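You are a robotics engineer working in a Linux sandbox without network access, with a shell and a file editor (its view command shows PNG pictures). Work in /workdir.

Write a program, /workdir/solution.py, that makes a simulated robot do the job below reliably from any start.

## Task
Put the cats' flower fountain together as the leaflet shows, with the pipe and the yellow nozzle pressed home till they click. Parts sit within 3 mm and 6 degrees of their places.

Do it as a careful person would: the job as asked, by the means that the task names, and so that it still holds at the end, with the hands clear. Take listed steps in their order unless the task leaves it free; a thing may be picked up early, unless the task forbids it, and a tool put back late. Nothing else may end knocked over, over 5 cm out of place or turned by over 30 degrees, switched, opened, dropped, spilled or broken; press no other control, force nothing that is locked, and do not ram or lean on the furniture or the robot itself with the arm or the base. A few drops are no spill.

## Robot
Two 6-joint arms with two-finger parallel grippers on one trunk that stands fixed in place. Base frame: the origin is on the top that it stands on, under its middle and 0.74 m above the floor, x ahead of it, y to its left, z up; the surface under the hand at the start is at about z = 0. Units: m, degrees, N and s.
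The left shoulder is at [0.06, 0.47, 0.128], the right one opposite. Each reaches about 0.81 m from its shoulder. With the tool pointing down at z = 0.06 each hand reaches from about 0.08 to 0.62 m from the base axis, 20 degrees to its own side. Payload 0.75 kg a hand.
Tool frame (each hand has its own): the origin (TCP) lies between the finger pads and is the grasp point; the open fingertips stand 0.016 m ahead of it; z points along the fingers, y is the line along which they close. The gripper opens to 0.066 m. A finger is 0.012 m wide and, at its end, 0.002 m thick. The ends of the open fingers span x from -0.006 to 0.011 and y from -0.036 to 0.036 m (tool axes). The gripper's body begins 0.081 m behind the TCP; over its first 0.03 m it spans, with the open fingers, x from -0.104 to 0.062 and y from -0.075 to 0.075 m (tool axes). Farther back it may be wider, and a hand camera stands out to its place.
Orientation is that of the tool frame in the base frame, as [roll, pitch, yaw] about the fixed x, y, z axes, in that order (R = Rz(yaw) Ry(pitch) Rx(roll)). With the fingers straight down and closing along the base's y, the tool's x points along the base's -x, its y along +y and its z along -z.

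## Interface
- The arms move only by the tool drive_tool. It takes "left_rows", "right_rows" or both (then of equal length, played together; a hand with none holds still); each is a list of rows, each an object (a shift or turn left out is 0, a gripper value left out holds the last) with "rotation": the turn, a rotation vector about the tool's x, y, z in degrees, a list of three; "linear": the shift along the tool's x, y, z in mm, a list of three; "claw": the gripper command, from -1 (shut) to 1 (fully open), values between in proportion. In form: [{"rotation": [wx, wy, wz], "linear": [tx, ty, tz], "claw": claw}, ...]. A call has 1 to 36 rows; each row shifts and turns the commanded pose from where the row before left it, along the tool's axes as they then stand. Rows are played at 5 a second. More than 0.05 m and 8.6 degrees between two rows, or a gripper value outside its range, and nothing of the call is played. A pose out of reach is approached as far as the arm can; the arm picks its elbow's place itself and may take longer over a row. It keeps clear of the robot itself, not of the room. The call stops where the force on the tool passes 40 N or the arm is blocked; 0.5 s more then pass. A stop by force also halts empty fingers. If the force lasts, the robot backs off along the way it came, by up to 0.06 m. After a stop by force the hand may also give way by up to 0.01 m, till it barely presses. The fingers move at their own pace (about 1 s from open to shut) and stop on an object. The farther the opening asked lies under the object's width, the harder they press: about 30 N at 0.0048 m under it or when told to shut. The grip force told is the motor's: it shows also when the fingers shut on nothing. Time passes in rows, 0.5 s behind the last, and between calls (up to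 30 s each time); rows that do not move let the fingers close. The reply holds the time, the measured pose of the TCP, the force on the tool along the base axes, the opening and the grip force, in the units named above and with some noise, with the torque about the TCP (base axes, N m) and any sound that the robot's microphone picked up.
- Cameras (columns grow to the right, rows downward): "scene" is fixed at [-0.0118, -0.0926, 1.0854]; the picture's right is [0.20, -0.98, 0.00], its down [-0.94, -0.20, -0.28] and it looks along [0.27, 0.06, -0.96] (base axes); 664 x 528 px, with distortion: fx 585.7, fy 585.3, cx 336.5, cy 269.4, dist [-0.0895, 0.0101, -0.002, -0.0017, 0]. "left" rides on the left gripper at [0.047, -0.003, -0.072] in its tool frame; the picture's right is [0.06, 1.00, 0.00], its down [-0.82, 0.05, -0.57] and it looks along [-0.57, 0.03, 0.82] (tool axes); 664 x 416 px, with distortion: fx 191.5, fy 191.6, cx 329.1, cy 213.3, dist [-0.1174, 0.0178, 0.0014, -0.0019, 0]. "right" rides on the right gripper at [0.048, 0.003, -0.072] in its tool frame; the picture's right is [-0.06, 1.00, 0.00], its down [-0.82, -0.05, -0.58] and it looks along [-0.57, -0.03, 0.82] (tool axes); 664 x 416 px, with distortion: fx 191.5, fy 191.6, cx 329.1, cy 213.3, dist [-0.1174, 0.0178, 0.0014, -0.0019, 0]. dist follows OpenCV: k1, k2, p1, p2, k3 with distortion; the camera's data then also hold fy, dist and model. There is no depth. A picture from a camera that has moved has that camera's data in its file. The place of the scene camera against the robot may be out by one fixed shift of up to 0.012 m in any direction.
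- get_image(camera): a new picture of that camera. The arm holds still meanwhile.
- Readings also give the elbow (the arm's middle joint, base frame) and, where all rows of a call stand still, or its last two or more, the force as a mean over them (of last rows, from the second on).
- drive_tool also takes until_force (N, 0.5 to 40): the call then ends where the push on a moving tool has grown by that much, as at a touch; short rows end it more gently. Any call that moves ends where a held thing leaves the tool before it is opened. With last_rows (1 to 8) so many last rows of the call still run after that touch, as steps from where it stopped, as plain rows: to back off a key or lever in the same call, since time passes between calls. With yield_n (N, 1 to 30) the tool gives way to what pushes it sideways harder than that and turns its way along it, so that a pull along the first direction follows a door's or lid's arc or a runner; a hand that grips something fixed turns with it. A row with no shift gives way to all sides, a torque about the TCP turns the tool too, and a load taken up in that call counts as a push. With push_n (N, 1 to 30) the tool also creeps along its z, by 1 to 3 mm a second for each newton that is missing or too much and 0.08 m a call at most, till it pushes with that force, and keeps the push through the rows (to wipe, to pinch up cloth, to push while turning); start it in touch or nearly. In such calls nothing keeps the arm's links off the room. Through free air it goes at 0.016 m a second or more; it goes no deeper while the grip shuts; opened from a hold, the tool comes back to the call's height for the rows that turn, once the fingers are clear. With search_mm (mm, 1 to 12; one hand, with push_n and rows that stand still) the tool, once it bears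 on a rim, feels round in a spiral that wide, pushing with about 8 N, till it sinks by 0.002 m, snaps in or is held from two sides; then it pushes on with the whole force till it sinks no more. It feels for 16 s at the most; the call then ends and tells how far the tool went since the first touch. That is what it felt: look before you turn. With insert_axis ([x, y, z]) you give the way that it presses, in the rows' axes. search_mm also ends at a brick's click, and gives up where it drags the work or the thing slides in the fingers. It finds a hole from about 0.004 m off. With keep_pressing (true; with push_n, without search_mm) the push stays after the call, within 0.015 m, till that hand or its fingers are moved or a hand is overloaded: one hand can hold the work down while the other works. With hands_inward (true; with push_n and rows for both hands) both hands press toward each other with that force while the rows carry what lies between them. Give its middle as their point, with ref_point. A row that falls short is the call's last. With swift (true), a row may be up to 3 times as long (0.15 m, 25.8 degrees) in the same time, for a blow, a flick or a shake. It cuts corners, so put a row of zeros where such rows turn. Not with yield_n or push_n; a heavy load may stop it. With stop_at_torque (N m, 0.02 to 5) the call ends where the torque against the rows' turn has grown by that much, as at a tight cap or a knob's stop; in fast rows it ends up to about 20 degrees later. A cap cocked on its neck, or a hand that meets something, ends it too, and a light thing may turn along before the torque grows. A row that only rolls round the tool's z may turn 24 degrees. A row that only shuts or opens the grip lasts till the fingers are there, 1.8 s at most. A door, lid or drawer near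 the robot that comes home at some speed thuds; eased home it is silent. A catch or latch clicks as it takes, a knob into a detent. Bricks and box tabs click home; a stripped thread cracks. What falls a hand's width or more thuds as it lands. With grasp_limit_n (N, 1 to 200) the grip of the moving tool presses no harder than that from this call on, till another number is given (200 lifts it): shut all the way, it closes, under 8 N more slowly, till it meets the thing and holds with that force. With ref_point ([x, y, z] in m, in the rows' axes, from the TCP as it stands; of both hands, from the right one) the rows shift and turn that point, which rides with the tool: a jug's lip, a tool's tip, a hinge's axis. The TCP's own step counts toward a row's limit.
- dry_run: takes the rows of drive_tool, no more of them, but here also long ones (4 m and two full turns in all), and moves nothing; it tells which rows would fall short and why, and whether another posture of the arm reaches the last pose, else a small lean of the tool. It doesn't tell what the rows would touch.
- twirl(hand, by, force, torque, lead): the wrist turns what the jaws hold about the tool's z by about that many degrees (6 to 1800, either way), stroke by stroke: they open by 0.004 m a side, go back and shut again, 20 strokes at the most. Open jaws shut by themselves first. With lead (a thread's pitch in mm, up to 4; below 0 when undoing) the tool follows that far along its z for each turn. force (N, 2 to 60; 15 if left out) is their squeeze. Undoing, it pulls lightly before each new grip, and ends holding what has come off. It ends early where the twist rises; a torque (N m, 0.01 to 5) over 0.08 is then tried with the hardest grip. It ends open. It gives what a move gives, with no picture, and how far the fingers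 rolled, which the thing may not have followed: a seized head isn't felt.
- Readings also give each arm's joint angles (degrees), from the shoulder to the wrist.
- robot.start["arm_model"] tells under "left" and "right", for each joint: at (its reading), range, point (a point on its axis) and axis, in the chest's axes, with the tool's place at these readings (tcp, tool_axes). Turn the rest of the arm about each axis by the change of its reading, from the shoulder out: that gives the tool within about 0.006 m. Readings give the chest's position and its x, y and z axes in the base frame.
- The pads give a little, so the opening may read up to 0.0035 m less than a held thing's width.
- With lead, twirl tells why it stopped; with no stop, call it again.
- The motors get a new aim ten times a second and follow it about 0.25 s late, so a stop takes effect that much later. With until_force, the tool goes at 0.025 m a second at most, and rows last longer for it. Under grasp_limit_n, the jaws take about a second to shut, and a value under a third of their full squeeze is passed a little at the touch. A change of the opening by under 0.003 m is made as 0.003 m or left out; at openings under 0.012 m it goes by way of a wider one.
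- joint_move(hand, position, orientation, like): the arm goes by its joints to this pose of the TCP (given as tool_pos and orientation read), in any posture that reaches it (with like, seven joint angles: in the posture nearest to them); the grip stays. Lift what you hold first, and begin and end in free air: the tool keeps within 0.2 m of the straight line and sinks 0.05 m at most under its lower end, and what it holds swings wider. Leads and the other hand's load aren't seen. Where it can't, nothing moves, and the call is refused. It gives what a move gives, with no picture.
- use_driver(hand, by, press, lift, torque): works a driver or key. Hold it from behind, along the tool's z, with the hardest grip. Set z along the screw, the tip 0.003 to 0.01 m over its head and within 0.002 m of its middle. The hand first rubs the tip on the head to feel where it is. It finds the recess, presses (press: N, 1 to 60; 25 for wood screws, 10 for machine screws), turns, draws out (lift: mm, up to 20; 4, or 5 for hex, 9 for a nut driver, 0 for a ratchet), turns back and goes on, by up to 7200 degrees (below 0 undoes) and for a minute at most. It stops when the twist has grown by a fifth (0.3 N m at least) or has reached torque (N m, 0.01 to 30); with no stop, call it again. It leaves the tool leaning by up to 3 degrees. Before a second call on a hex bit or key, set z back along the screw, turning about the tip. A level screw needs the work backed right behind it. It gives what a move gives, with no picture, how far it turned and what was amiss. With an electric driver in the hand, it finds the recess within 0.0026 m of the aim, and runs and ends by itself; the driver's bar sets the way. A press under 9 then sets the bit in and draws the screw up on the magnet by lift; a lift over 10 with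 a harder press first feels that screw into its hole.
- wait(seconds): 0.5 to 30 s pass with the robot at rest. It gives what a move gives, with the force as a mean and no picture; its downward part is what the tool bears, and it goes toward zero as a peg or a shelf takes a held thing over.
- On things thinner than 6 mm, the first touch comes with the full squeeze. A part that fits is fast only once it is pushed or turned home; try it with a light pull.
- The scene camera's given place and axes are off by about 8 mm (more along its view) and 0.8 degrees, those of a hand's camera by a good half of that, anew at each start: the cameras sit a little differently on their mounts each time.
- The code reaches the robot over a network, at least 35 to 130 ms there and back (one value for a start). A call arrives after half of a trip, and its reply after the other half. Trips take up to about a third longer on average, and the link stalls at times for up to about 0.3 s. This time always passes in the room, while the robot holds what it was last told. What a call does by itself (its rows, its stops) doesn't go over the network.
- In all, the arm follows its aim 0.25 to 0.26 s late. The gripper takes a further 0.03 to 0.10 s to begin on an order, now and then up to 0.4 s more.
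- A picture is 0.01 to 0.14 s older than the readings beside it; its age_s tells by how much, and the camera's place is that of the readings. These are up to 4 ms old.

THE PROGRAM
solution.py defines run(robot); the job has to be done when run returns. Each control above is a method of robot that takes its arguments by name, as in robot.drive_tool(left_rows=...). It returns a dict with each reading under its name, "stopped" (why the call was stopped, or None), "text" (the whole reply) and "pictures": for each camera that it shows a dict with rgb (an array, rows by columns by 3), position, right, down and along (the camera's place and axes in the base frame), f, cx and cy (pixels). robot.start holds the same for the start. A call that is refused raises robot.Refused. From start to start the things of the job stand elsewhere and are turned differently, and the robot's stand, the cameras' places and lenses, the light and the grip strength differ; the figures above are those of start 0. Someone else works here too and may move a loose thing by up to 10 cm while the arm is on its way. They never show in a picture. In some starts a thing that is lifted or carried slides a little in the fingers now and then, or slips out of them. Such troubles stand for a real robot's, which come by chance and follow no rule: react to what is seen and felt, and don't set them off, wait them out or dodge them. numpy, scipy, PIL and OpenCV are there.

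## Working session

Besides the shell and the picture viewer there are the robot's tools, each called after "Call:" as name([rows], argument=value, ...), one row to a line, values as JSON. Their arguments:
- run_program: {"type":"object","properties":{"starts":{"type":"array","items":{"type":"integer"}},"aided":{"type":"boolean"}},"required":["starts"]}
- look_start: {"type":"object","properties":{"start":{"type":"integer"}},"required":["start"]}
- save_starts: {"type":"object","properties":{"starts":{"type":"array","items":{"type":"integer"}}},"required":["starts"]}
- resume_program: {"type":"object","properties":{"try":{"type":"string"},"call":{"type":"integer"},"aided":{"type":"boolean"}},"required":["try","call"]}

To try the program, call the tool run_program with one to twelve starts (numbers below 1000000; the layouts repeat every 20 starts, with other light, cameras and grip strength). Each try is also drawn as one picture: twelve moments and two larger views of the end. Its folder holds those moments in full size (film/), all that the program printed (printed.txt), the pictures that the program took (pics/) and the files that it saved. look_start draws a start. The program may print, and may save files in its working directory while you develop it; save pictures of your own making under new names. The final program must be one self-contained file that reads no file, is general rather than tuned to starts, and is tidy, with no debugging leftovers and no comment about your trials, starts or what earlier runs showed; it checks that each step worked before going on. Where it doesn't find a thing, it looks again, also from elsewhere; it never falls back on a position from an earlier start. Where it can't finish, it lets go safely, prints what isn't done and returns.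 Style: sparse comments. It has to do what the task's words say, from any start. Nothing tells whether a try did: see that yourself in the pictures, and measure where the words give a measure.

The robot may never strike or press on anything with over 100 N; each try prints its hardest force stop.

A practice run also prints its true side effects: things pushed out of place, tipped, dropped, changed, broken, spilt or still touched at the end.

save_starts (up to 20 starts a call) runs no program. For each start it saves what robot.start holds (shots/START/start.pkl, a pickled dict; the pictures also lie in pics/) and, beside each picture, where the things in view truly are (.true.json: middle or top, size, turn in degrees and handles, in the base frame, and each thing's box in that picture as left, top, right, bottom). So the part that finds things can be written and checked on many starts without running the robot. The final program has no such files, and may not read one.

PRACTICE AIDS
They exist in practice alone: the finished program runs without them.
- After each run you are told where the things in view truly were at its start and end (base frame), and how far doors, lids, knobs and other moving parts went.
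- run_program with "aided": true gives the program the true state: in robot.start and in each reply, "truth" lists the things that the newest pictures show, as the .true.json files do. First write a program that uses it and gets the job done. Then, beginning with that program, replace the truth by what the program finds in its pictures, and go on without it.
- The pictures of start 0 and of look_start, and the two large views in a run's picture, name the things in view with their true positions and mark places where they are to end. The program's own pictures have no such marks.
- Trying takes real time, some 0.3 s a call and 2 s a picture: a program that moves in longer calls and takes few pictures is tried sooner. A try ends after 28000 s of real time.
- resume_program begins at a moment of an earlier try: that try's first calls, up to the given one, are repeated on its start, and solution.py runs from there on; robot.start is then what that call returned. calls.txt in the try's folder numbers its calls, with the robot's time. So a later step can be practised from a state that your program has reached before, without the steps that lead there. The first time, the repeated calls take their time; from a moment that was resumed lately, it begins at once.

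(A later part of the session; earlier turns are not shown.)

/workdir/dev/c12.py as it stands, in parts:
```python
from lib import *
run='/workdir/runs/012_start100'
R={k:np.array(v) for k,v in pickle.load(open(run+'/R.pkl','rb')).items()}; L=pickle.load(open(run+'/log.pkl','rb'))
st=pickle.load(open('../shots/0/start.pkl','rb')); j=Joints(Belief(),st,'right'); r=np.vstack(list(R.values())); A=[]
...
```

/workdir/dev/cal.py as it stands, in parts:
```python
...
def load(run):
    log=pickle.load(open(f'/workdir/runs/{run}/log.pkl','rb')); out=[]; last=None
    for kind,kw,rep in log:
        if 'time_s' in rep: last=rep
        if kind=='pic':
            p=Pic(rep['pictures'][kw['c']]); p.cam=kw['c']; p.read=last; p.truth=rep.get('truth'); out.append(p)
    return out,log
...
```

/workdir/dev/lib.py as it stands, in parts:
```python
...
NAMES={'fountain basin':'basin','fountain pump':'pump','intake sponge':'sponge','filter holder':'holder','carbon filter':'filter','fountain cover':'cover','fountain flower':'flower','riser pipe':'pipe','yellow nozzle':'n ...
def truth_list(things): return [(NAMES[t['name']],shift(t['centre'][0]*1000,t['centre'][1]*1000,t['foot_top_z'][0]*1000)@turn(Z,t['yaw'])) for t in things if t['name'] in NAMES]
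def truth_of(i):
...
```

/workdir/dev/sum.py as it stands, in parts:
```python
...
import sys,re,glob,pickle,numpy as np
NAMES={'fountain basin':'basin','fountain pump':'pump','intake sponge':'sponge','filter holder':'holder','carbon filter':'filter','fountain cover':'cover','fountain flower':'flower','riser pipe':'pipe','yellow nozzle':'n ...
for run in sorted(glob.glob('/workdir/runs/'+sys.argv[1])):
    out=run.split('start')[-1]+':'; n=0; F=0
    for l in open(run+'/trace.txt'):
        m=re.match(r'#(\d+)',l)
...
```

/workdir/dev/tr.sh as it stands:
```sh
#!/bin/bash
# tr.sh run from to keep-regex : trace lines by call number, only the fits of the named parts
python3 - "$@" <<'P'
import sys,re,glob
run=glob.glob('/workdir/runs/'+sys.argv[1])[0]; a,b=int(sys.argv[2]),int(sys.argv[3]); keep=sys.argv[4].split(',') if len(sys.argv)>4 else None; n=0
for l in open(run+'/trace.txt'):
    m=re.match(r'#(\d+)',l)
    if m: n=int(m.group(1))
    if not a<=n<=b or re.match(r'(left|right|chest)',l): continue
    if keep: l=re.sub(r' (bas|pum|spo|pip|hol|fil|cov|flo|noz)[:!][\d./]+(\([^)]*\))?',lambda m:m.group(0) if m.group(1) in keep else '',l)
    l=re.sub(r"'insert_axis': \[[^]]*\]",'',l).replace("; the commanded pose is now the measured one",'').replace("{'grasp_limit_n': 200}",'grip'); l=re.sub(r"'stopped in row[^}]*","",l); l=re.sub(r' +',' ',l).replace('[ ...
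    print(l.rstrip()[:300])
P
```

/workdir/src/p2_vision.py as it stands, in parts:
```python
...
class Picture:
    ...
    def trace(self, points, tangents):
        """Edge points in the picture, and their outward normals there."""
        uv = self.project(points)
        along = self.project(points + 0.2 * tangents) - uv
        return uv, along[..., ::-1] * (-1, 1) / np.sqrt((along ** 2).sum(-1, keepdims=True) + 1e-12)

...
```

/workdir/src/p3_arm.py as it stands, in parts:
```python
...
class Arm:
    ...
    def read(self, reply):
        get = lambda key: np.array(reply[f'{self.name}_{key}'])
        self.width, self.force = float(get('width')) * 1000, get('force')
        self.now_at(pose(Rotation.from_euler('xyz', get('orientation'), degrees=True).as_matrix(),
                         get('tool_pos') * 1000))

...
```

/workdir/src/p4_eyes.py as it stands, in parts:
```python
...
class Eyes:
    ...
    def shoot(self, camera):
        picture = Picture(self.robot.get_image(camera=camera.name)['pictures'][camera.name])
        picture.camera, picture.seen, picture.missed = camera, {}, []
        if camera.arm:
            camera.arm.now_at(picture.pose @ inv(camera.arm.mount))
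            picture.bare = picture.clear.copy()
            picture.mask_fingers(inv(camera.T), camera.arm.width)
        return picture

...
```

```bash
cd /workdir/dev && export OMP_NUM_THREADS=1 && cat > rel.py <<'EOF'
# rel.py run a b part[,part]: truth in the basin's frame at each picture
import sys,glob,pickle,numpy as np
NAMES={'fountain basin':'basin','fountain pump':'pump','intake sponge':'sponge','filter holder':'holder','carbon filter':'filter','fountain cover':'cover','fountain flower':'flower','riser pipe':'pipe','yellow nozzle':'nozzle'}
run=glob.glob('/workdir/runs/'+sys.argv[1].replace('_','_start'))[0]; L=pickle.load(open(run+'/log.pkl','rb')); B=None; last=None
off=int(open(run+'/trace.txt').read().split('\n#' if open(run+'/trace.txt').read(1)!='#' else '#',1)[1].split()[0])-1
for n,(k,kw,r) in enumerate(L,1+off):
    if k!='get_image': continue
    for t in r.get('truth',[]):
        if t['name']=='fountain basin': B=t
    if B is None or not int(sys.argv[2])<=n<=int(sys.argv[3]): continue
    s=''
    for t in r.get('truth',[]):
        if NAMES.get(t['name'],'?') in sys.argv[4].split(','):
            a=np.radians(B['yaw']); d=(np.array(t['centre'])-B['centre'])*1e3
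            if np.hypot(d[0],d[1])<float(sys.argv[5] if len(sys.argv)>5 else 120): s+=' %s(%.1f %.1f z%.0f-%.0f y%.0f t%d)'%(NAMES[t['name']][:3],d[0]*np.cos(a)+d[1]*np.sin(a),-d[0]*np.sin(a)+d[1]*np.cos(a),*np.array(t['foot_top_z'])*1e3,(t['yaw']-B['yaw']+90)%180-90,t['tilt'])
    if s and s!=last: print(n,s,end=';')
    last=s or last
print()
EOF
python3 rel.py 011_100 190 290 holder; python3 rel.py 011_101 185 330 holder; python3 -c "
import json
for t in json.load(open('../shots/0/pics/000_scene.true.json'))['things']:
    if 'holder' in t['name'] or 'basin' in t['name'] or 'cover' in t['name']: print(t['name'],t['size'])"
```

```text
190  hol(4.2 -1.5 z143-174 y0 t1);193  hol(-2.1 -0.7 z145-174 y0 t1);196  hol(0.7 -0.7 z138-166 y1 t0);213  hol(0.0 1.4 z91-118 y0 t0);217  hol(-0.7 2.1 z78-115 y1 t3);218  hol(-0.7 2.1 z77-115 y0 t3);220  hol(0.0 1.4 z127-167 y0 t4);234  hol(0.7 -0.7 z139-166 y0 t0);249  hol(-1.4 -1.4 z90-118 y1 t0);254  hol(-0.7 -0.7 z75-104 y0 t1);257  hol(-0.7 -0.7 z138-166 y0 t0);274  hol(0.7 0.7 z89-117 y1 t0);284  hol(-0.0 -1.4 z54-84 y0 t1);288  hol(-0.7 -0.7 z54-81 y0 t0);
186  hol(-2.2 -0.0 z150-178 y0 t0);187  hol(-2.2 -0.0 z149-178 y0 t0);189  hol(-1.3 -0.5 z138-165 y0 t0);203  hol(-0.4 -0.9 z139-167 y0 t0);219  hol(-1.3 -0.5 z139-168 y0 t1);234  hol(-1.3 -0.5 z92-121 y0 t0);235  hol(-1.3 -0.5 z93-121 y0 t0);239  hol(-1.4 4.0 z80-113 y0 t2);242  hol(-0.0 4.5 z131-164 y0 t2);243  hol(-0.0 4.5 z132-164 y0 t2);259  hol(1.3 4.9 z139-167 y0 t0);269  hol(-2.7 1.3 z140-168 y0 t0);270  hol(-2.7 1.3 z140-169 y0 t0);280  hol(-0.9 4.9 z136-167 y0 t1);290  hol(-4.1 3.1 z137-166 y0 t1);291  hol(-4.1 3.1 z137-167 y0 t1);298  hol(-0.0 4.5 z137-168 y0 t1);309  hol(-2.3 4.4 z136-166 y0 t1);310  hol(-2.3 4.4 z136-167 y0 t1);321  hol(-0.5 1.3 z138-166 y0 t0);324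  hol(-0.5 1.3 z150-178 y0 t0);328  hol(-1.4 4.0 z149-176 y0 t0);
fountain basin [0.2, 0.16, 0.086]
filter holder [0.187, 0.147, 0.027]
fountain cover [0.2, 0.16, 0.028]
```

```bash
cd /workdir/dev && ./tr.sh '011_start101' 184 272 hol,pip,bas | grep -E "LEFT|RIGHT|insert" | cut -c1-210 | head -30
```

```text
#184 RIGHT hol:0.89/116/0.1(-0.4 3.3 0.0 y0.7 t0/0)
#185 LEFT bas:0.77/169/1.3(-0.3 3.5 -0.5 y0.5 t0/0) pip:0.68/32/0.6(0.2 4.1 -0.3 y0.0 t0/0) hol:0.72/156/1.3(-0.3 3.4 0.0 y0.7 t0/0)
#187 RIGHT hol:0.89/116/0.2(0.2 3.4 -0.3 y0.4 t0/0)
#188 LEFT bas:0.71/147/0.9(-0.3 3.5 -0.5 y0.5 t0/0) pip:0.71/18/0.2(0.2 4.1 -0.3 y0.0 t0/0) hol:0.78/149/0.8(0.2 3.4 -0.2 y0.4 t0/0)
== insert holder right [right,left] 0 call 190
== insert -> False
#201 RIGHT hol:0.90/116/0.1(-0.3 3.7 -0.0 y0.7 t0/0)
#202 LEFT bas:0.71/148/0.9(-0.3 3.5 -0.5 y0.5 t0/0) pip:0.85/19/1.0(0.1 3.1 -0.3 y0.0 t0/0) hol:0.82/150/1.4(0.0 3.8 0.1 y0.7 t0/0)
== insert holder right [right,left] 1 call 208
== insert -> False
#217 RIGHT hol:0.90/116/0.1(0.1 3.6 0.6 y0.6 t0/1)
#218 LEFT bas:0.74/149/0.9(-0.3 3.5 -0.5 y0.5 t0/0) pip:0.75/19/1.3(0.2 4.1 -0.3 y0.0 t0/0) hol:0.75/150/1.3(0.3 3.7 0.7 y0.6 t0/1)
== insert holder right [right,left] 2 call 221
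#232 RIGHT pip:0.90/29/0.9(0.2 4.2 -0.1 y0.0 t0/0) hol:0.90/97/2.6(0.5 3.7 0.3 y0.9 t0/0)
#233 LEFT bas:0.84/132/1.6*0.67(1.3 -0.4 -0.4 y0.7 t0/0) hol:0.78/117/1.3*0.68(-1.9 5.1 3.0 y0.5 t0/0)
#237 RIGHT bas!0.57/116/5.0(1.9 -1.2 -0.8 y0.6 t0/0) pip:0.76/38/3.4(0.6 2.8 -1.4 y0.0 t1/3) hol:0.92/97/1.3*0.85(-0.5 3.2 -0.1 y0.7 t2/2)
#238 LEFT bas:0.74/205/1.3(2.0 -1.3 -0.8 y0.5 t0/0) hol:0.75/102/2.1*0.69(0.4 6.3 4.8 y0.5 t1/2)
== insert -> False
#240 RIGHT hol:0.90/109/1.9*0.90(-0.0 4.1 -0.2 y0.9 t2/2)
#241 LEFT bas:0.74/136/0.8(2.0 -1.2 -0.9 y0.4 t1/0) hol:0.80/146/1.9(0.1 4.1 0.0 y0.8 t2/2)
== insert holder right [right,left] 3 call 246
== insert -> False
#257 RIGHT hol:0.91/109/0.2(-0.3 4.1 -0.0 y0.6 t0/0)
#258 LEFT bas:0.77/149/1.2(1.9 -1.2 -0.9 y0.4 t1/0) pip:0.84/21/1.4(1.5 2.9 -1.5 y0.0 t1/2) hol:0.83/162/1.2(-0.3 4.1 0.0 y0.6 t0/0)
== insert holder right [right,left] 4 call 260
== insert -> False
#267 RIGHT hol:0.91/109/0.1(-0.7 3.5 0.3 y0.6 t0/0)
#268 LEFT bas:0.72/149/1.1(1.9 -1.2 -0.9 y0.3 t1/0) pip:0.76/19/0.1(1.5 -0.1 -0.6 y0.0 t1/0) hol:0.77/160/1.3(-0.5 3.6 0.4 y0.6 t0/0)
```

```bash
cd /workdir && wc -l src/*.py dev/*.py && cat src/p1_shapes.py
```

```text
   287 src/p1_shapes.py
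   274 src/p2_vision.py
   227 src/p3_arm.py
   217 src/p4_eyes.py
   117 src/p5_plan.py
   392 src/p6_task.py
    53 dev/base0.py
    33 dev/bench.py
     9 dev/build.py
    14 dev/c1.py
     5 dev/c10.py
    26 dev/c11.py
    14 dev/c12.py
    28 dev/c2.py
    28 dev/c3.py
    20 dev/c4.py
    32 dev/c5.py
    36 dev/c6.py
    31 dev/c7.py
    17 dev/c8.py
    13 dev/c9.py
   248 dev/cal.py
    10 dev/crop.py
    25 dev/e1.py
    43 dev/e2.py
    17 dev/e3.py
    42 dev/e4.py
    23 dev/e5.py
    18 dev/ins.py
    19 dev/kin.py
    22 dev/lib.py
     9 dev/mont.py
    13 dev/plot.py
    18 dev/rel.py
     8 dev/sh.py
    31 dev/snap.py
    24 dev/sum.py
    24 dev/t1.py
    47 dev/t2.py
    11 dev/t3.py
    23 dev/t4.py
    19 dev/t5.py
    17 dev/t6.py
    25 dev/t7.py
    11 dev/t8.py
     8 dev/tt.py
    18 dev/vw.py
   114 dev/wrap.py
    45 dev/x_cheat.py
    22 dev/x_fric.py
  2827 total
"""Puts the flower fountain together: pump, sponge, pipe, holder, filters, cover, flower, nozzle.

Lengths are in mm. One Kalman filter holds the arms' errors, the cameras' mounts and the parts'
poses; it is fed by fitting the parts' edges in the pictures.
"""
import functools
import itertools

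import cv2
import numpy as np
from scipy.spatial.distance import cdist
from scipy.spatial.transform import Rotation

DEG = np.pi / 180
X, Y, Z = np.eye(3)
ONE = np.eye(4)
norm = np.linalg.norm


class Trouble(Exception):
    """A step that didn't work."""


# ---------------------------------------------------------------- geometry

def pose(rotation, place):
    T = np.eye(4)
    T[:3, :3], T[:3, 3] = rotation, place
    return T


def shift(x=0.0, y=0.0, z=0.0):
    return pose(np.eye(3), (x, y, z))


def spin(vector):
    return cv2.Rodrigues(np.array(vector, float))[0]


def turn(axis, degrees):
    return pose(spin(axis * degrees * DEG), 0)


def as_pose(twist):
    return pose(spin(twist[3:]), twist[:3])


def as_poses(twists):
    T = np.tile(ONE, (len(twists), 1, 1))
    T[:, :3, :3], T[:, :3, 3] = Rotation.from_rotvec(twists[:, 3:]).as_matrix(), twists[:, :3]
    return T


def as_twist(T):
    return np.concatenate([T[:3, 3], Rotation.from_matrix(T[:3, :3]).as_rotvec()])


def inv(T):
    return pose(T[:3, :3].T, -T[:3, :3].T @ T[:3, 3])


def carry(T, points):
    return points @ T[:3, :3].T + T[:3, 3]


def skew(v):
    return np.array([[0, -v[2], v[1]], [v[2], 0, -v[0]], [-v[1], v[0], 0]])


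def adjoint(T):
    A = np.zeros((6, 6))
    A[:3, :3] = A[3:, 3:] = T[:3, :3]
    A[:3, 3:] = skew(T[:3, 3]) @ T[:3, :3]
    return A


def wrap(angle, period=360):
    return (angle + period / 2) % period - period / 2


def yaw_of(T):
    return np.arctan2(T[1, 0] - T[0, 1], T[0, 0] + T[1, 1]) / DEG


def tilt_of(T):
    return np.arccos(np.clip(T[2, 2], -1, 1)) / DEG


def level(T):
    return shift(*T[:3, 3]) @ turn(Z, yaw_of(T))


def apart(A, B):
    change = as_twist(inv(A) @ B)
    return norm(change[:3]) + 100 * norm(change[3:])


def angle_about(axis, a, b):
    return np.arctan2(axis @ skew(a) @ b, a @ b - (axis @ a) * (axis @ b))


def spread(across, up, tilt, yaw):
    return np.array([across, across, up, tilt * DEG, tilt * DEG, yaw * DEG])


# ---------------------------------------------------------------- shapes

# Log colour as (red - green, blue - green, green), and how far each may stray.
COLOURS = {
    'blue': ((-0.20, 0.11, 5.2), (0.14, 0.14, 1.0)),
    'green': ((-0.30, -0.72, 5.4), (0.22, 0.35, 1.0)),
    'teal': ((-0.50, 0.02, 5.3), (0.24, 0.20, 1.0)),
    'orange': ((0.50, -0.55, 5.1), (0.17, 0.25, 1.0)),
    'yellow': ((0.06, -1.00, 5.5), (0.20, 0.40, 1.0)),
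    'grey': ((0.00, -0.02, 5.4), (0.14, 0.17, 0.9)),
    'white': ((0.02, -0.05, 5.6), (0.16, 0.18, 0.5)),
    'slate': ((0.00, 0.00, 4.15), (0.13, 0.16, 0.7)),
}
KEYS = list(COLOURS) + ['dark', 'light', 'any']


class Block:
    """An upright prism with rounded corners, hollow if it has a wall.

    Its edges, by letter: t top outline against what lies behind, c crease of the top, b bottom
    outline, v sides, o whole top outline, f and n its far and near half. The key tells what lies
    inside them.
    """

    def __init__(self, half, radius, heights, edges='', key='any', at=(0, 0), wall=0, solid=True, trust=1):
        self.half, self.radius, self.heights, self.trust = np.array(half, float), radius, heights, trust
        self.kinds, self.key, self.at, self.wall, self.solid = edges, key, np.array(at, float), wall, solid
        angles = np.arange(24) * 15 * DEG
        sides = np.column_stack([np.cos(angles), np.sin(angles), np.zeros(24)])
        self.normals = np.vstack([sides, Z, -Z])
        reach = sides[:, :2] @ self.at + abs(sides[:, :2]) @ (self.half - radius) + radius
        self.offsets = np.concatenate([reach, [heights[1], -heights[0]]])

    def outline(self, pitch):
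        """Points round the block and their outward normals, anticlockwise."""
        points, normals = [], []
        core = self.half - self.radius
        corners = [core * s for s in ((1, 1), (-1, 1), (-1, -1), (1, -1))]
        for k, corner in enumerate(corners):
            count = max(3, round(self.radius * np.pi / 2 / pitch)) if self.radius else 0
            for angle in (k + (np.arange(count) + 0.5) / max(count, 1)) * np.pi / 2:
                normals.append([np.cos(angle), np.sin(angle), 0])
                points.append(corner + self.radius * np.array(normals[-1][:2]))
            side = corners[(k + 1) % 4] - corner
            count = round(norm(side) / pitch)
            for t in 0.04 + 0.92 * (np.arange(count) + 0.5) / max(count, 1):
                normals.append([(0, 1, 0), (-1, 0, 0), (0, -1, 0), (1, 0, 0)][k])
                points.append(corner + t * side + self.radius * np.array(normals[-1][:2]))
        return np.column_stack([np.array(points) + self.at, np.zeros(len(points))]), np.array(normals, float)

    def edges(self, pitch):
        """Rows of point, tangent, two directions from which it shows, key and trust."""
        low, high = self.heights
        key, plain = KEYS.index(self.key), KEYS.index('any')
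        rows = []
        for p, n in zip(*self.outline(pitch)):
            t, top, foot = skew(Z) @ n, p + high * Z, p + low * Z
            cases = {'t': [(top, t, Z, -n, key), (top, -t, n, -Z, key)], 'c': [(top, t, Z, n, plain)],
                     'b': [(foot, t, n, Z, key), (foot, -t, -Z, -n, key)], 'o': [(top, t, Z, Z, key)],
                     'f': [(top, t, Z, -n, key)], 'n': [(top, t, Z, n, key)], 'v': []}
            rows += [case for kind in self.kinds for case in cases[kind]]
        if 'v' in self.kinds:
            step = 20 if self.radius else 90
            count = max(3, round((high - low) / pitch))
            for angle in np.arange(step / 2, 360, step):
                a, n, b = (turn(Z, angle + k * step / 2)[:3, 0] for k in (-1, 0, 1))
                p = np.append(self.at + np.sign(n[:2].round(6)) * (self.half - self.radius), 0) + self.radius * n
                for z in low + (high - low) * (np.arange(count) + 0.5) / count:
                    rows += [(p + z * Z, Z, a, -b, key), (p + z * Z, -Z, b, -a, key)]
        return np.array([np.hstack([*row, self.trust]) for row in rows]).reshape(-1, 14)

    def hides(self, points, eye, margin):
        toward = (eye - points) @ self.normals.T
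        toward[abs(toward) < 1e-9] = 1e-9
        room = self.offsets + margin - points @ self.normals.T

        def span(room):
            t = room / toward
            return np.where(toward < 0, t, 0).max(1).clip(0), np.where(toward > 0, t, 1).min(1)

        enter, leave = span(room)
        if not self.wall:
            return enter < leave
        first, last = span(room + np.concatenate([np.full(24, -2 * margin - self.wall), [1e3, 0]]))
        return (enter < leave) & ((first > enter + 1e-6) | (last < leave - 1e-6))

    def distance(self, points):
        d = abs(points[:, :2] - self.at) - (self.half - self.radius)
        flat = norm(d.clip(0), axis=1) + d.max(1).clip(None, 0) - self.radius
        if self.wall:
            flat = np.maximum(flat, -flat - self.wall)
        tall = np.maximum(points[:, 2] - self.heights[1], self.heights[0] - points[:, 2])
        return np.hypot(flat.clip(0), tall.clip(0)) + np.maximum(flat, tall).clip(None, 0)


def disc(radius, heights, *args, **options):
    return Block((radius, radius), radius, heights, *args, **options)


def hole(radius, height, at=(0, 0)):
    return disc(radius, (height, height), 'o', 'dark', at=at, solid=False)


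def fence(x, half, height):
    return [Block(half, 0, (height, height), 'f', 'dark', at=(x, 0), solid=False, trust=0.5),
            Block(np.add(half, 2.2), 0, (0, height), 'n', 'light', at=(x, 0), wall=2.2, trust=0.3)]


class Shape:
    def __init__(self, blocks, colour, anchor, period, pitch=2.5, keep=None):
        """`anchor`: height and size of a patch of its colour; `period`: the turn that leaves it alike."""
        self.colour, self.anchor, self.period = colour, anchor, period
        self.solids = [block for block in blocks if block.solid]
        self.blocks, self.pitch = blocks, pitch
        edges = np.vstack([block.edges(pitch) for block in blocks])
        self.edges = edges if keep is None else edges[keep(edges)]
        self.hull = np.vstack([block.outline(10)[0] + z * Z for block in self.solids for z in block.heights])
        self.height = self.hull[:, 2].max()
        self.middle = self.height / 2 * Z
        self.size = norm(self.hull - self.middle, axis=1).max()

    def hides(self, points, eye, margin):
        return np.any([block.hides(points, eye, margin) for block in self.solids], axis=0)

    def distance(self, points):
        return np.min([block.distance(points) for block in self.solids], axis=0)


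SHAPES = {
    'basin': Shape([Block((100, 80), 15.3, (0, 85), 'tcv', 'blue', wall=3), Block((97, 77), 12.3, (85, 85), 'f', 'dark', solid=False),
                    *fence(8, (21.2, 18.2), 13.2), *fence(46.8, (12.1, 18.2), 13.2)], 'blue', (45, 70), 360, 4),
    'cover': Shape([Block((100, 80), 16.3, (7, 10.2), 't', 'green'), disc(19, (10, 28), 'c'), hole(7, 28),
                    Block((95, 75), 12, (0, 7)),
                    *[Block((1.9, 11), 0, (10.2, 10.2), 'o', 'dark', at=at, solid=False)
                      for at in itertools.product((-78.2, 78.2), (-36.1, 0, 36.1))]], 'green', (10, 70), 180, 4),
    'holder': Shape([Block((93.5, 73.5), 13, (0, 3.9), 'tb', 'grey'), disc(13.6, (4, 27), 'c'), hole(7, 27),
                     *fence(-56.5, (29.2, 61.2), 9), *fence(56.5, (29.2, 61.2), 9)], 'grey', (4, 65), 180, 5),
    'filter': Shape([Block((28, 60), 0, (0, 8.5), 'tb', 'white'),
                     Block((6.5, 13.5), 0, (8.5, 23.5), 'tbcv', 'teal')], 'teal', (20, 7), 180, 3),
    'pump': Shape([Block((20, 17), 0, (0, 30), 'tbcv', 'slate'), disc(10, (30, 41), 'o', 'light', at=(-8, 0)),
                   hole(6.5, 41, (-8, 0))], 'slate', (22, 14), 360),
    'sponge': Shape([Block((11, 17), 0, (0, 30), 'tbcv', 'orange')], 'orange', (20, 10), 180),
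    'squeezed sponge': Shape([Block((11, 13), 0, (0, 30), 'tbc', 'orange')], 'orange', (20, 10), 180, 2,
                             keep=lambda edges: abs(edges[:, 4]) > 0.5),
    'flower': Shape([*[disc(9.5, (13, 17), 't', 'white', at=turn(Z, a)[:2, 0] * 18.6) for a in range(0, 360, 60)],
                     disc(10, (0, 18)), disc(17, (13, 16)), hole(6.4, 18)], 'white', (17, 22), 60,
                    keep=lambda edges: abs(np.hypot(edges[:, 0], edges[:, 1]) - 13) > 5.5),
    'nozzle': Shape([disc(10.8, (0, 14), 'tbv', 'yellow'), disc(6, (14, 18))], 'yellow', (10, 7), 0, 2),
    'pipe': Shape([disc(5.8, (0, 11), 'bv', 'dark'), disc(6.1, (11, 97), 'tv', 'grey'), hole(3.7, 98)], 'grey', (65, 5), 0),
    'cup': Shape([disc(11, (0, 20))], None, (0, 0), 0),
    'tray': Shape([Block((145, 145), 0, (0, 25), 'b', 'dark', wall=5),
                   *[Block((half, half), 0, (z, z), edges, key, solid=False)
                     for half, z, edges, key in ((141, 18, 'f', 'dark'), (141, 5, 'f', 'light'), (145, 18, 'n', 'light'))]],
                  None, (0, 0), 90, 10),
}


def finger_lines(width, side):
    """The end of a finger, its inner edge and its outer edge, each by two points in the tool frame."""
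    lines = np.array([[(8.2, 0, 16), (-1.6, 0, 16)], [(-1.6, 0, 16), (-21.85, 5.7, -40)],
                      [(19.7, 25.7, -40), (8.2, 2, 16)]])
    return (lines + width / 2 * Y) * (1, side, 1)


def finger_edges(width):
    rows = []
    for side in (1, -1):
        for (a, b), span in zip(finger_lines(width, side), ((0.2, 0.8, 5), (0.08, 0.7, 14), (0.55, 0.95, 14))):
            rows += [np.hstack([a + t * (b - a), side * (b - a) / norm(b - a), -Z, -Z, KEYS.index('dark'), 1])
                     for t in np.linspace(*span)]
    return np.array(rows)


@functools.lru_cache
def hand_points(width):
    """Points on the fingers, on the gripper's body and on its camera, in the tool frame."""
    fingers = [(x, side * (width / 2 + y), 16 - back)
               for back in (0, 5, 10, 16, 23, 31, 40, 48, 56, 66, 76, 86) for side in (1, -1)
               for x in (8.2 + 0.21 * back, 3 - 0.07 * back, -1.6 - 0.36 * back) for y in (0, 2 + 0.42 * back)]
    body = itertools.product(np.linspace(-104, 25, 12), np.linspace(-75, 75, 13), (-78, -111))
    camera = itertools.product((34, 45, 56, 68), np.linspace(-24, 24, 5), (-63, -80, -100))
    return np.array(fingers + list(body) + list(camera))
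```

```bash
cd /workdir && cat src/p2_vision.py
```

```text
# ---------------------------------------------------------------- pictures

# Brightness and two colour differences; those count double, since shadows hardly change them.
TONES = np.array([(0.58, 0.58, 0.58), (1.4, 0, -1.4), (0.8, -1.6, 0.8)], np.float32).T


def sample(image, uv, mode=cv2.INTER_LINEAR):
    uv = uv.astype(np.float32)
    return cv2.remap(image, uv[..., 0], uv[..., 1], mode, borderMode=cv2.BORDER_REPLICATE)


def likeness(rgb, key):
    """How much each colour is the key's, so that it falls across an edge from inside to outside."""
    log = np.log(rgb.clip(0) + 10)
    green = log[..., 1]
    if KEYS[key] in ('dark', 'light'):
        return green * (-1.6 if KEYS[key] == 'dark' else 1.6)
    mean, stray = COLOURS[KEYS[key]]
    parts = (log[..., 0] - green, log[..., 2] - green, green)
    return np.exp(-0.5 * sum(((part - m) / s) ** 2 for part, m, s in zip(parts, mean, stray)))


def faces(edges, poses):
    """For each pose of a shape before a camera: which of its edges are turned so that they show."""
    eye = -(poses[:, None, :3, 3] @ poses[:, :3, :3])[:, 0]
    return np.all([eye @ edges[:, k:k + 3].T > (edges[:, k:k + 3] * edges[:, :3]).sum(1) for k in (6, 9)], 0)


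class Picture:
    def __init__(self, shot):
        self.rgb = cv2.GaussianBlur(shot['rgb'].astype(np.float32), (0, 0), 0.6)
        self.focal, self.centre = np.array([shot['f'], shot['fy']]), np.array([shot['cx'], shot['cy']])
        self.lens = np.array(shot['dist'], float)
        axes = np.column_stack([shot['right'], shot['down'], shot['along']])
        self.pose = pose(Rotation.from_matrix(axes).as_matrix(), np.array(shot['position']) * 1000)
        self.clear = np.zeros(self.rgb.shape[:2], np.uint8)
        self.clear[3:-3, 3:-3] = 1
        self.cache = {}

    def sure(self, part):
        return part in self.seen and self.seen[part].merit > 0.52

    def project(self, points):
        depth = np.maximum(points[..., 2], 1)
        x, y = (points[..., 0] / depth).clip(-2.6, 2.6), (points[..., 1] / depth).clip(-2.6, 2.6)
        k1, k2, p1, p2, k3 = self.lens.tolist()
        r = x * x + y * y
        gain = 1 + r * (k1 + r * (k2 + r * k3))
        u = x * gain + 2 * p1 * x * y + p2 * (r + 2 * x * x)
        v = y * gain + 2 * p2 * x * y + p1 * (r + 2 * y * y)
        return np.stack([u, v], -1) * self.focal + self.centre

    def rays(self, uv):
        flat = cv2.undistortPointsIter(((uv - self.centre) / self.focal)[:, None], np.eye(3), self.lens,
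                                       None, None, (cv2.TERM_CRITERIA_COUNT, 40, 0))
        return np.column_stack([flat[:, 0], np.ones(len(uv))])

    def mask_fingers(self, tool, width):
        rows, columns = self.clear.shape
        for side in (1, -1):
            end, inner, outer = finger_lines(width, side)
            uv = self.project(carry(tool, np.array([outer.mean(0), end[0], end[1], inner[1]])))
            border = columns if uv[0, 0] > uv[1, 0] else 0
            corners = np.vstack([uv, [uv[3, 0], rows], [border, rows], [border, uv[0, 1] - 4]]).astype(np.int32)
            cv2.fillPoly(self.clear, [corners], 0)
            cv2.polylines(self.clear, [corners], True, 0, 7)

    def shows(self, points):
        uv = self.project(points).round().astype(int).clip(0, np.array(self.clear.shape[::-1]) - 1)
        return (self.clear[uv[..., 1], uv[..., 0]] > 0) & (points[..., 2] > 15)

    def trace(self, points, tangents):
        """Edge points in the picture, and their outward normals there."""
        uv = self.project(points)
        along = self.project(points + 0.2 * tangents) - uv
        return uv, along[..., ::-1] * (-1, 1) / np.sqrt((along ** 2).sum(-1, keepdims=True) + 1e-12)

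    def likeness(self, key):
        if key not in self.cache:
            self.cache[key] = likeness(self.rgb, key)
        return self.cache[key]

    def slope(self, key, blur):
        if (key, blur) not in self.cache:
            soft = cv2.GaussianBlur(self.likeness(key), (0, 0), blur)
            scale = -2.5 * np.hypot(blur, 1) / 8
            self.cache[key, blur] = cv2.merge([cv2.Sobel(soft, -1, k, 1 - k, scale=scale) for k in (1, 0)])
        return self.cache[key, blur]

    def grain(self, blur):
        """The direction of the edges round each pixel, as a doubled angle."""
        if ('grain', blur) not in self.cache:
            u, v = (cv2.Sobel(self.rgb @ TONES, -1, k, 1 - k, scale=1 / 8) for k in (1, 0))
            uu, vv, uv = (u * u).sum(2), (v * v).sum(2), (u * v).sum(2)
            field = cv2.merge([uu - vv, 2 * uv]) / (uu + vv + 16 ** 2)[..., None]
            self.cache['grain', blur] = cv2.GaussianBlur(field, (0, 0), blur) * np.float32(np.hypot(blur, 2) / 2)
        return self.cache['grain', blur]

    def scores(self, edges, poses, blur):
        """For each pose of a shape before the camera: how well its edges meet the picture's."""
        R, t = poses[:, :3, :3].astype(np.float32), poses[:, None, :3, 3].astype(np.float32)
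        edges = edges.astype(np.float32)
        points, tangents = edges[:, 0:3] @ R.transpose(0, 2, 1) + t, edges[:, 3:6] @ R.transpose(0, 2, 1)
        facing = faces(edges, poses)
        uv, normals = self.trace(points, tangents)
        u, v, grain = normals[..., 0], normals[..., 1], sample(self.grain(blur), uv)
        score = 0.25 * (grain[..., 0] * (u * u - v * v) + grain[..., 1] * 2 * u * v).clip(-0.4, 1)
        for key in set(edges[:, 12].astype(int)) - {KEYS.index('any')}:
            some = edges[:, 12] == key
            score[:, some] += (sample(self.slope(key, blur), uv[:, some]) * normals[:, some]).sum(-1).clip(-0.1, 0.35)
        return (score * (facing & self.shows(points))).sum(1) / (facing.sum(1) + 3)

    def find_edges(self, uv, normals, keys, reach):
        """For each normal: where the picture's edge lies on it, how much that counts, and if one could show."""
        steps = np.arange(-reach - 2, reach + 2.1, 0.5)
        line = uv[:, None] + steps[None, :, None] * normals[:, None]
        aside = (normals[:, ::-1] * (1, -1))[:, None]
        left, middle, right = (sample(self.rgb, line + k * aside, cv2.INTER_CUBIC) for k in (-1, 0, 1))
        rgb, steps = (left + middle + right) / 3, steps[4:-4]
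        slope = norm((rgb[:, 5:-3] - rgb[:, 3:-5]) @ TONES, axis=2) + 1e-6
        square = (2 - 1.5 * norm((right - left)[:, 4:-4] @ TONES, axis=2) / slope).clip(0, 1)
        brightest = rgb[:, 4:-4].max(2)
        strong = (slope / (4 + 0.03 * brightest) - 0.5).clip(0, 1)
        suits = np.ones_like(slope)
        for key in set(keys.astype(int)) - {KEYS.index('any')}:
            like = likeness(rgb[keys == key], key)
            least = 0 if KEYS[key] in ('dark', 'light') else 0.4
            suits[keys == key] = (least + (like[:, 1:-7] - like[:, 7:-1]) / 0.25).clip(least / 2, 1)
        weight = np.zeros_like(slope)
        weight[:, 1:-1] = (slope[:, 1:-1] >= slope[:, 2:]) & (slope[:, 1:-1] > slope[:, :-2])
        weight *= square * strong * suits
        i, j = np.arange(len(uv)), (weight * slope ** 0.3 * np.exp(-(steps / reach) ** 2)).argmax(1).clip(1, len(steps) - 2)
        a, b, c = slope[i, j - 1], slope[i, j], slope[i, j + 1]
        offset = steps[j] + 0.25 * (a - c) / np.minimum(a - 2 * b + c, -1e-6)
        blind = (rgb[:, 4:-4].min((1, 2)) > 225) | (brightest.max(1) < 45)
        return offset.clip(-reach, reach), weight[i, j], ~blind


class Fit:
    """A shape's pose before a camera, refined from `start` by its edges under a Gaussian prior."""

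    def __init__(self, picture, visible, start, expected, covariance):
        self.pose, self.quality, self.count, self.merit, self.surprise = start, 0, 0, 0, 0
        prior = np.linalg.inv(covariance)
        for reach in (4, 3, 2, 2):
            edges = visible(self.pose)
            if len(edges) < 12:
                return
            uv, normals = picture.trace(carry(self.pose, edges[:, :3]), edges[:, 3:6] @ self.pose[:3, :3].T)
            offset, weight, lit = picture.find_edges(uv, normals, edges[:, 12], reach)
            found = uv + offset[:, None] * normals
            # Points closer together than a few pixels don't err independently.
            share = min(1.0, 2 * np.pi * np.sqrt(uv.var(0).sum()) / (2.5 * len(uv)))
            for _ in range(2):
                points = carry(self.pose, edges[:, :3])
                here = picture.project(points)
                miss = ((found - here) * normals).sum(1)
                pull = np.column_stack([((picture.project(points + 0.01 * axis) - here) * normals).sum(1) * 100
                                        for axis in self.pose[:3, :3].T])
                J = np.column_stack([pull, np.cross(edges[:, :3], pull)])
                w = share * (weight * edges[:, 13]) ** 2 / (1 + (miss / (0.2 * reach)) ** 2) / 0.4 ** 2
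                # Blur moves all edges of one kind outward or inward a little.
                kinds = edges[:, 12:13] == np.unique(edges[:, 12])
                blurred = (kinds.T * w) / (kinds.T @ w + 1 / 0.25 ** 2)[:, None]
                weighted = (J - kinds @ (blurred @ J)).T * w
                self.information, force = weighted @ J, weighted @ miss
                error = as_twist(inv(expected) @ self.pose)
                change = np.linalg.solve(self.information + prior, force - prior @ error)
                self.pose = self.pose @ as_pose(change)
                self.force = force - self.information @ change
        near = abs(miss) < 0.65 + 0.25 * picture.focal[0] / norm(points, axis=1)
        self.edges, self.met, self.miss = edges, near * (weight / 0.7).clip(0, 1), miss
        counts = edges[:, 13] * np.maximum(lit, self.met)
        self.quality, self.count = self.met @ edges[:, 13] / (counts.sum() + 1), counts.sum()
        self.merit, self.surprise = self.quality * self.count / (self.count + 10), np.sqrt(error @ prior @ error)


# ---------------------------------------------------------------- estimation

class Frame:
    """A pose against a parent frame, with six places in the filter for its error."""

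    def __init__(self, belief, parent, T, sigma):
        self.belief, self.parent, self.T = belief, parent, T
        self.slot = belief.add(self, sigma)

    def locate(self):
        """The pose in the world, and the twist that each error of the filter gives it."""
        W, J = self.parent.locate() if self.parent else (ONE, np.zeros((6, len(self.belief.P))))
        W = W @ self.T
        J[:, self.slot] += adjoint(W)
        return W, J

    @property
    def world(self):
        return self.parent.world @ self.T if self.parent else self.T

    def against(self, other):
        (W, J), (V, K) = self.locate(), other.locate() if other else (ONE, 0)
        return inv(V) @ W, adjoint(inv(W)) @ (J - K)

    def correct(self, change):
        self.T = self.T @ as_pose(change)

    def loosen(self, sigma):
        self.belief.P[self.slot, self.slot] += np.diag(np.square(sigma))

    def reset(self, parent, T, sigma):
        self.parent, self.T = parent, T
        self.belief.P[self.slot], self.belief.P[:, self.slot] = 0, 0
        self.loosen(sigma)

    def move(self, T):
        A = np.eye(len(self.belief.P))
        A[self.slot, self.slot] = adjoint(inv(T))
        self.T, self.belief.P = self.T @ T, A @ self.belief.P @ A.T

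    def attach(self, parent):
        T, H = self.against(parent)
        A = np.eye(len(self.belief.P))
        A[self.slot] = H
        self.parent, self.T, self.belief.P = parent, T, A @ self.belief.P @ A.T


class Belief:
    def __init__(self):
        self.P, self.frames = np.zeros((0, 0)), []

    def add(self, frame, sigma):
        count = len(self.P)
        self.P = np.pad(self.P, (0, len(sigma)))
        self.P[count:, count:] = np.diag(np.square(sigma))
        self.frames.append(frame)
        return slice(count, len(self.P))

    def expect(self, frame, camera):
        T, H = frame.against(camera)
        return T, H @ self.P @ H.T

    def fuse(self, frame, camera, measured, information, force, floor):
        done = np.zeros(len(self.P))
        for _ in range(3):
            T, H = frame.against(camera)
            gain = self.P @ H.T @ np.linalg.inv(information @ (H @ self.P @ H.T + floor) + np.eye(6))
            change = gain @ (force - information @ (as_twist(inv(measured) @ T) - H @ done)) - done
            done += change
            for each in self.frames:
                each.correct(change[each.slot])
        self.P = self.P - gain @ information @ H @ self.P
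        self.P = (self.P + self.P.T) / 2


# How far a part may have gone unnoticed, by its state.
PLAY = {'loose': spread(6, 0.5, 0.3, 5), 'lost': spread(6, 0.5, 0.3, 5), 'held': spread(3, 3, 5, 4), 'put': spread(3, 4, 4, 4), 'seated': spread(0.7, 0.3, 0.7, 1)}


class Part(Frame):
    def __init__(self, belief, name):
        super().__init__(belief, None, ONE, np.zeros(6))
        self.name, self.shape, self.known, self.state = name, SHAPES[name], False, 'loose'

    @property
    def root(self):
        return self.parent.root if isinstance(self.parent, Part) else self

    @property
    def there(self):
        return self.known and self.root.known

    @property
    def middle(self):
        return carry(self.world, self.shape.middle)
```

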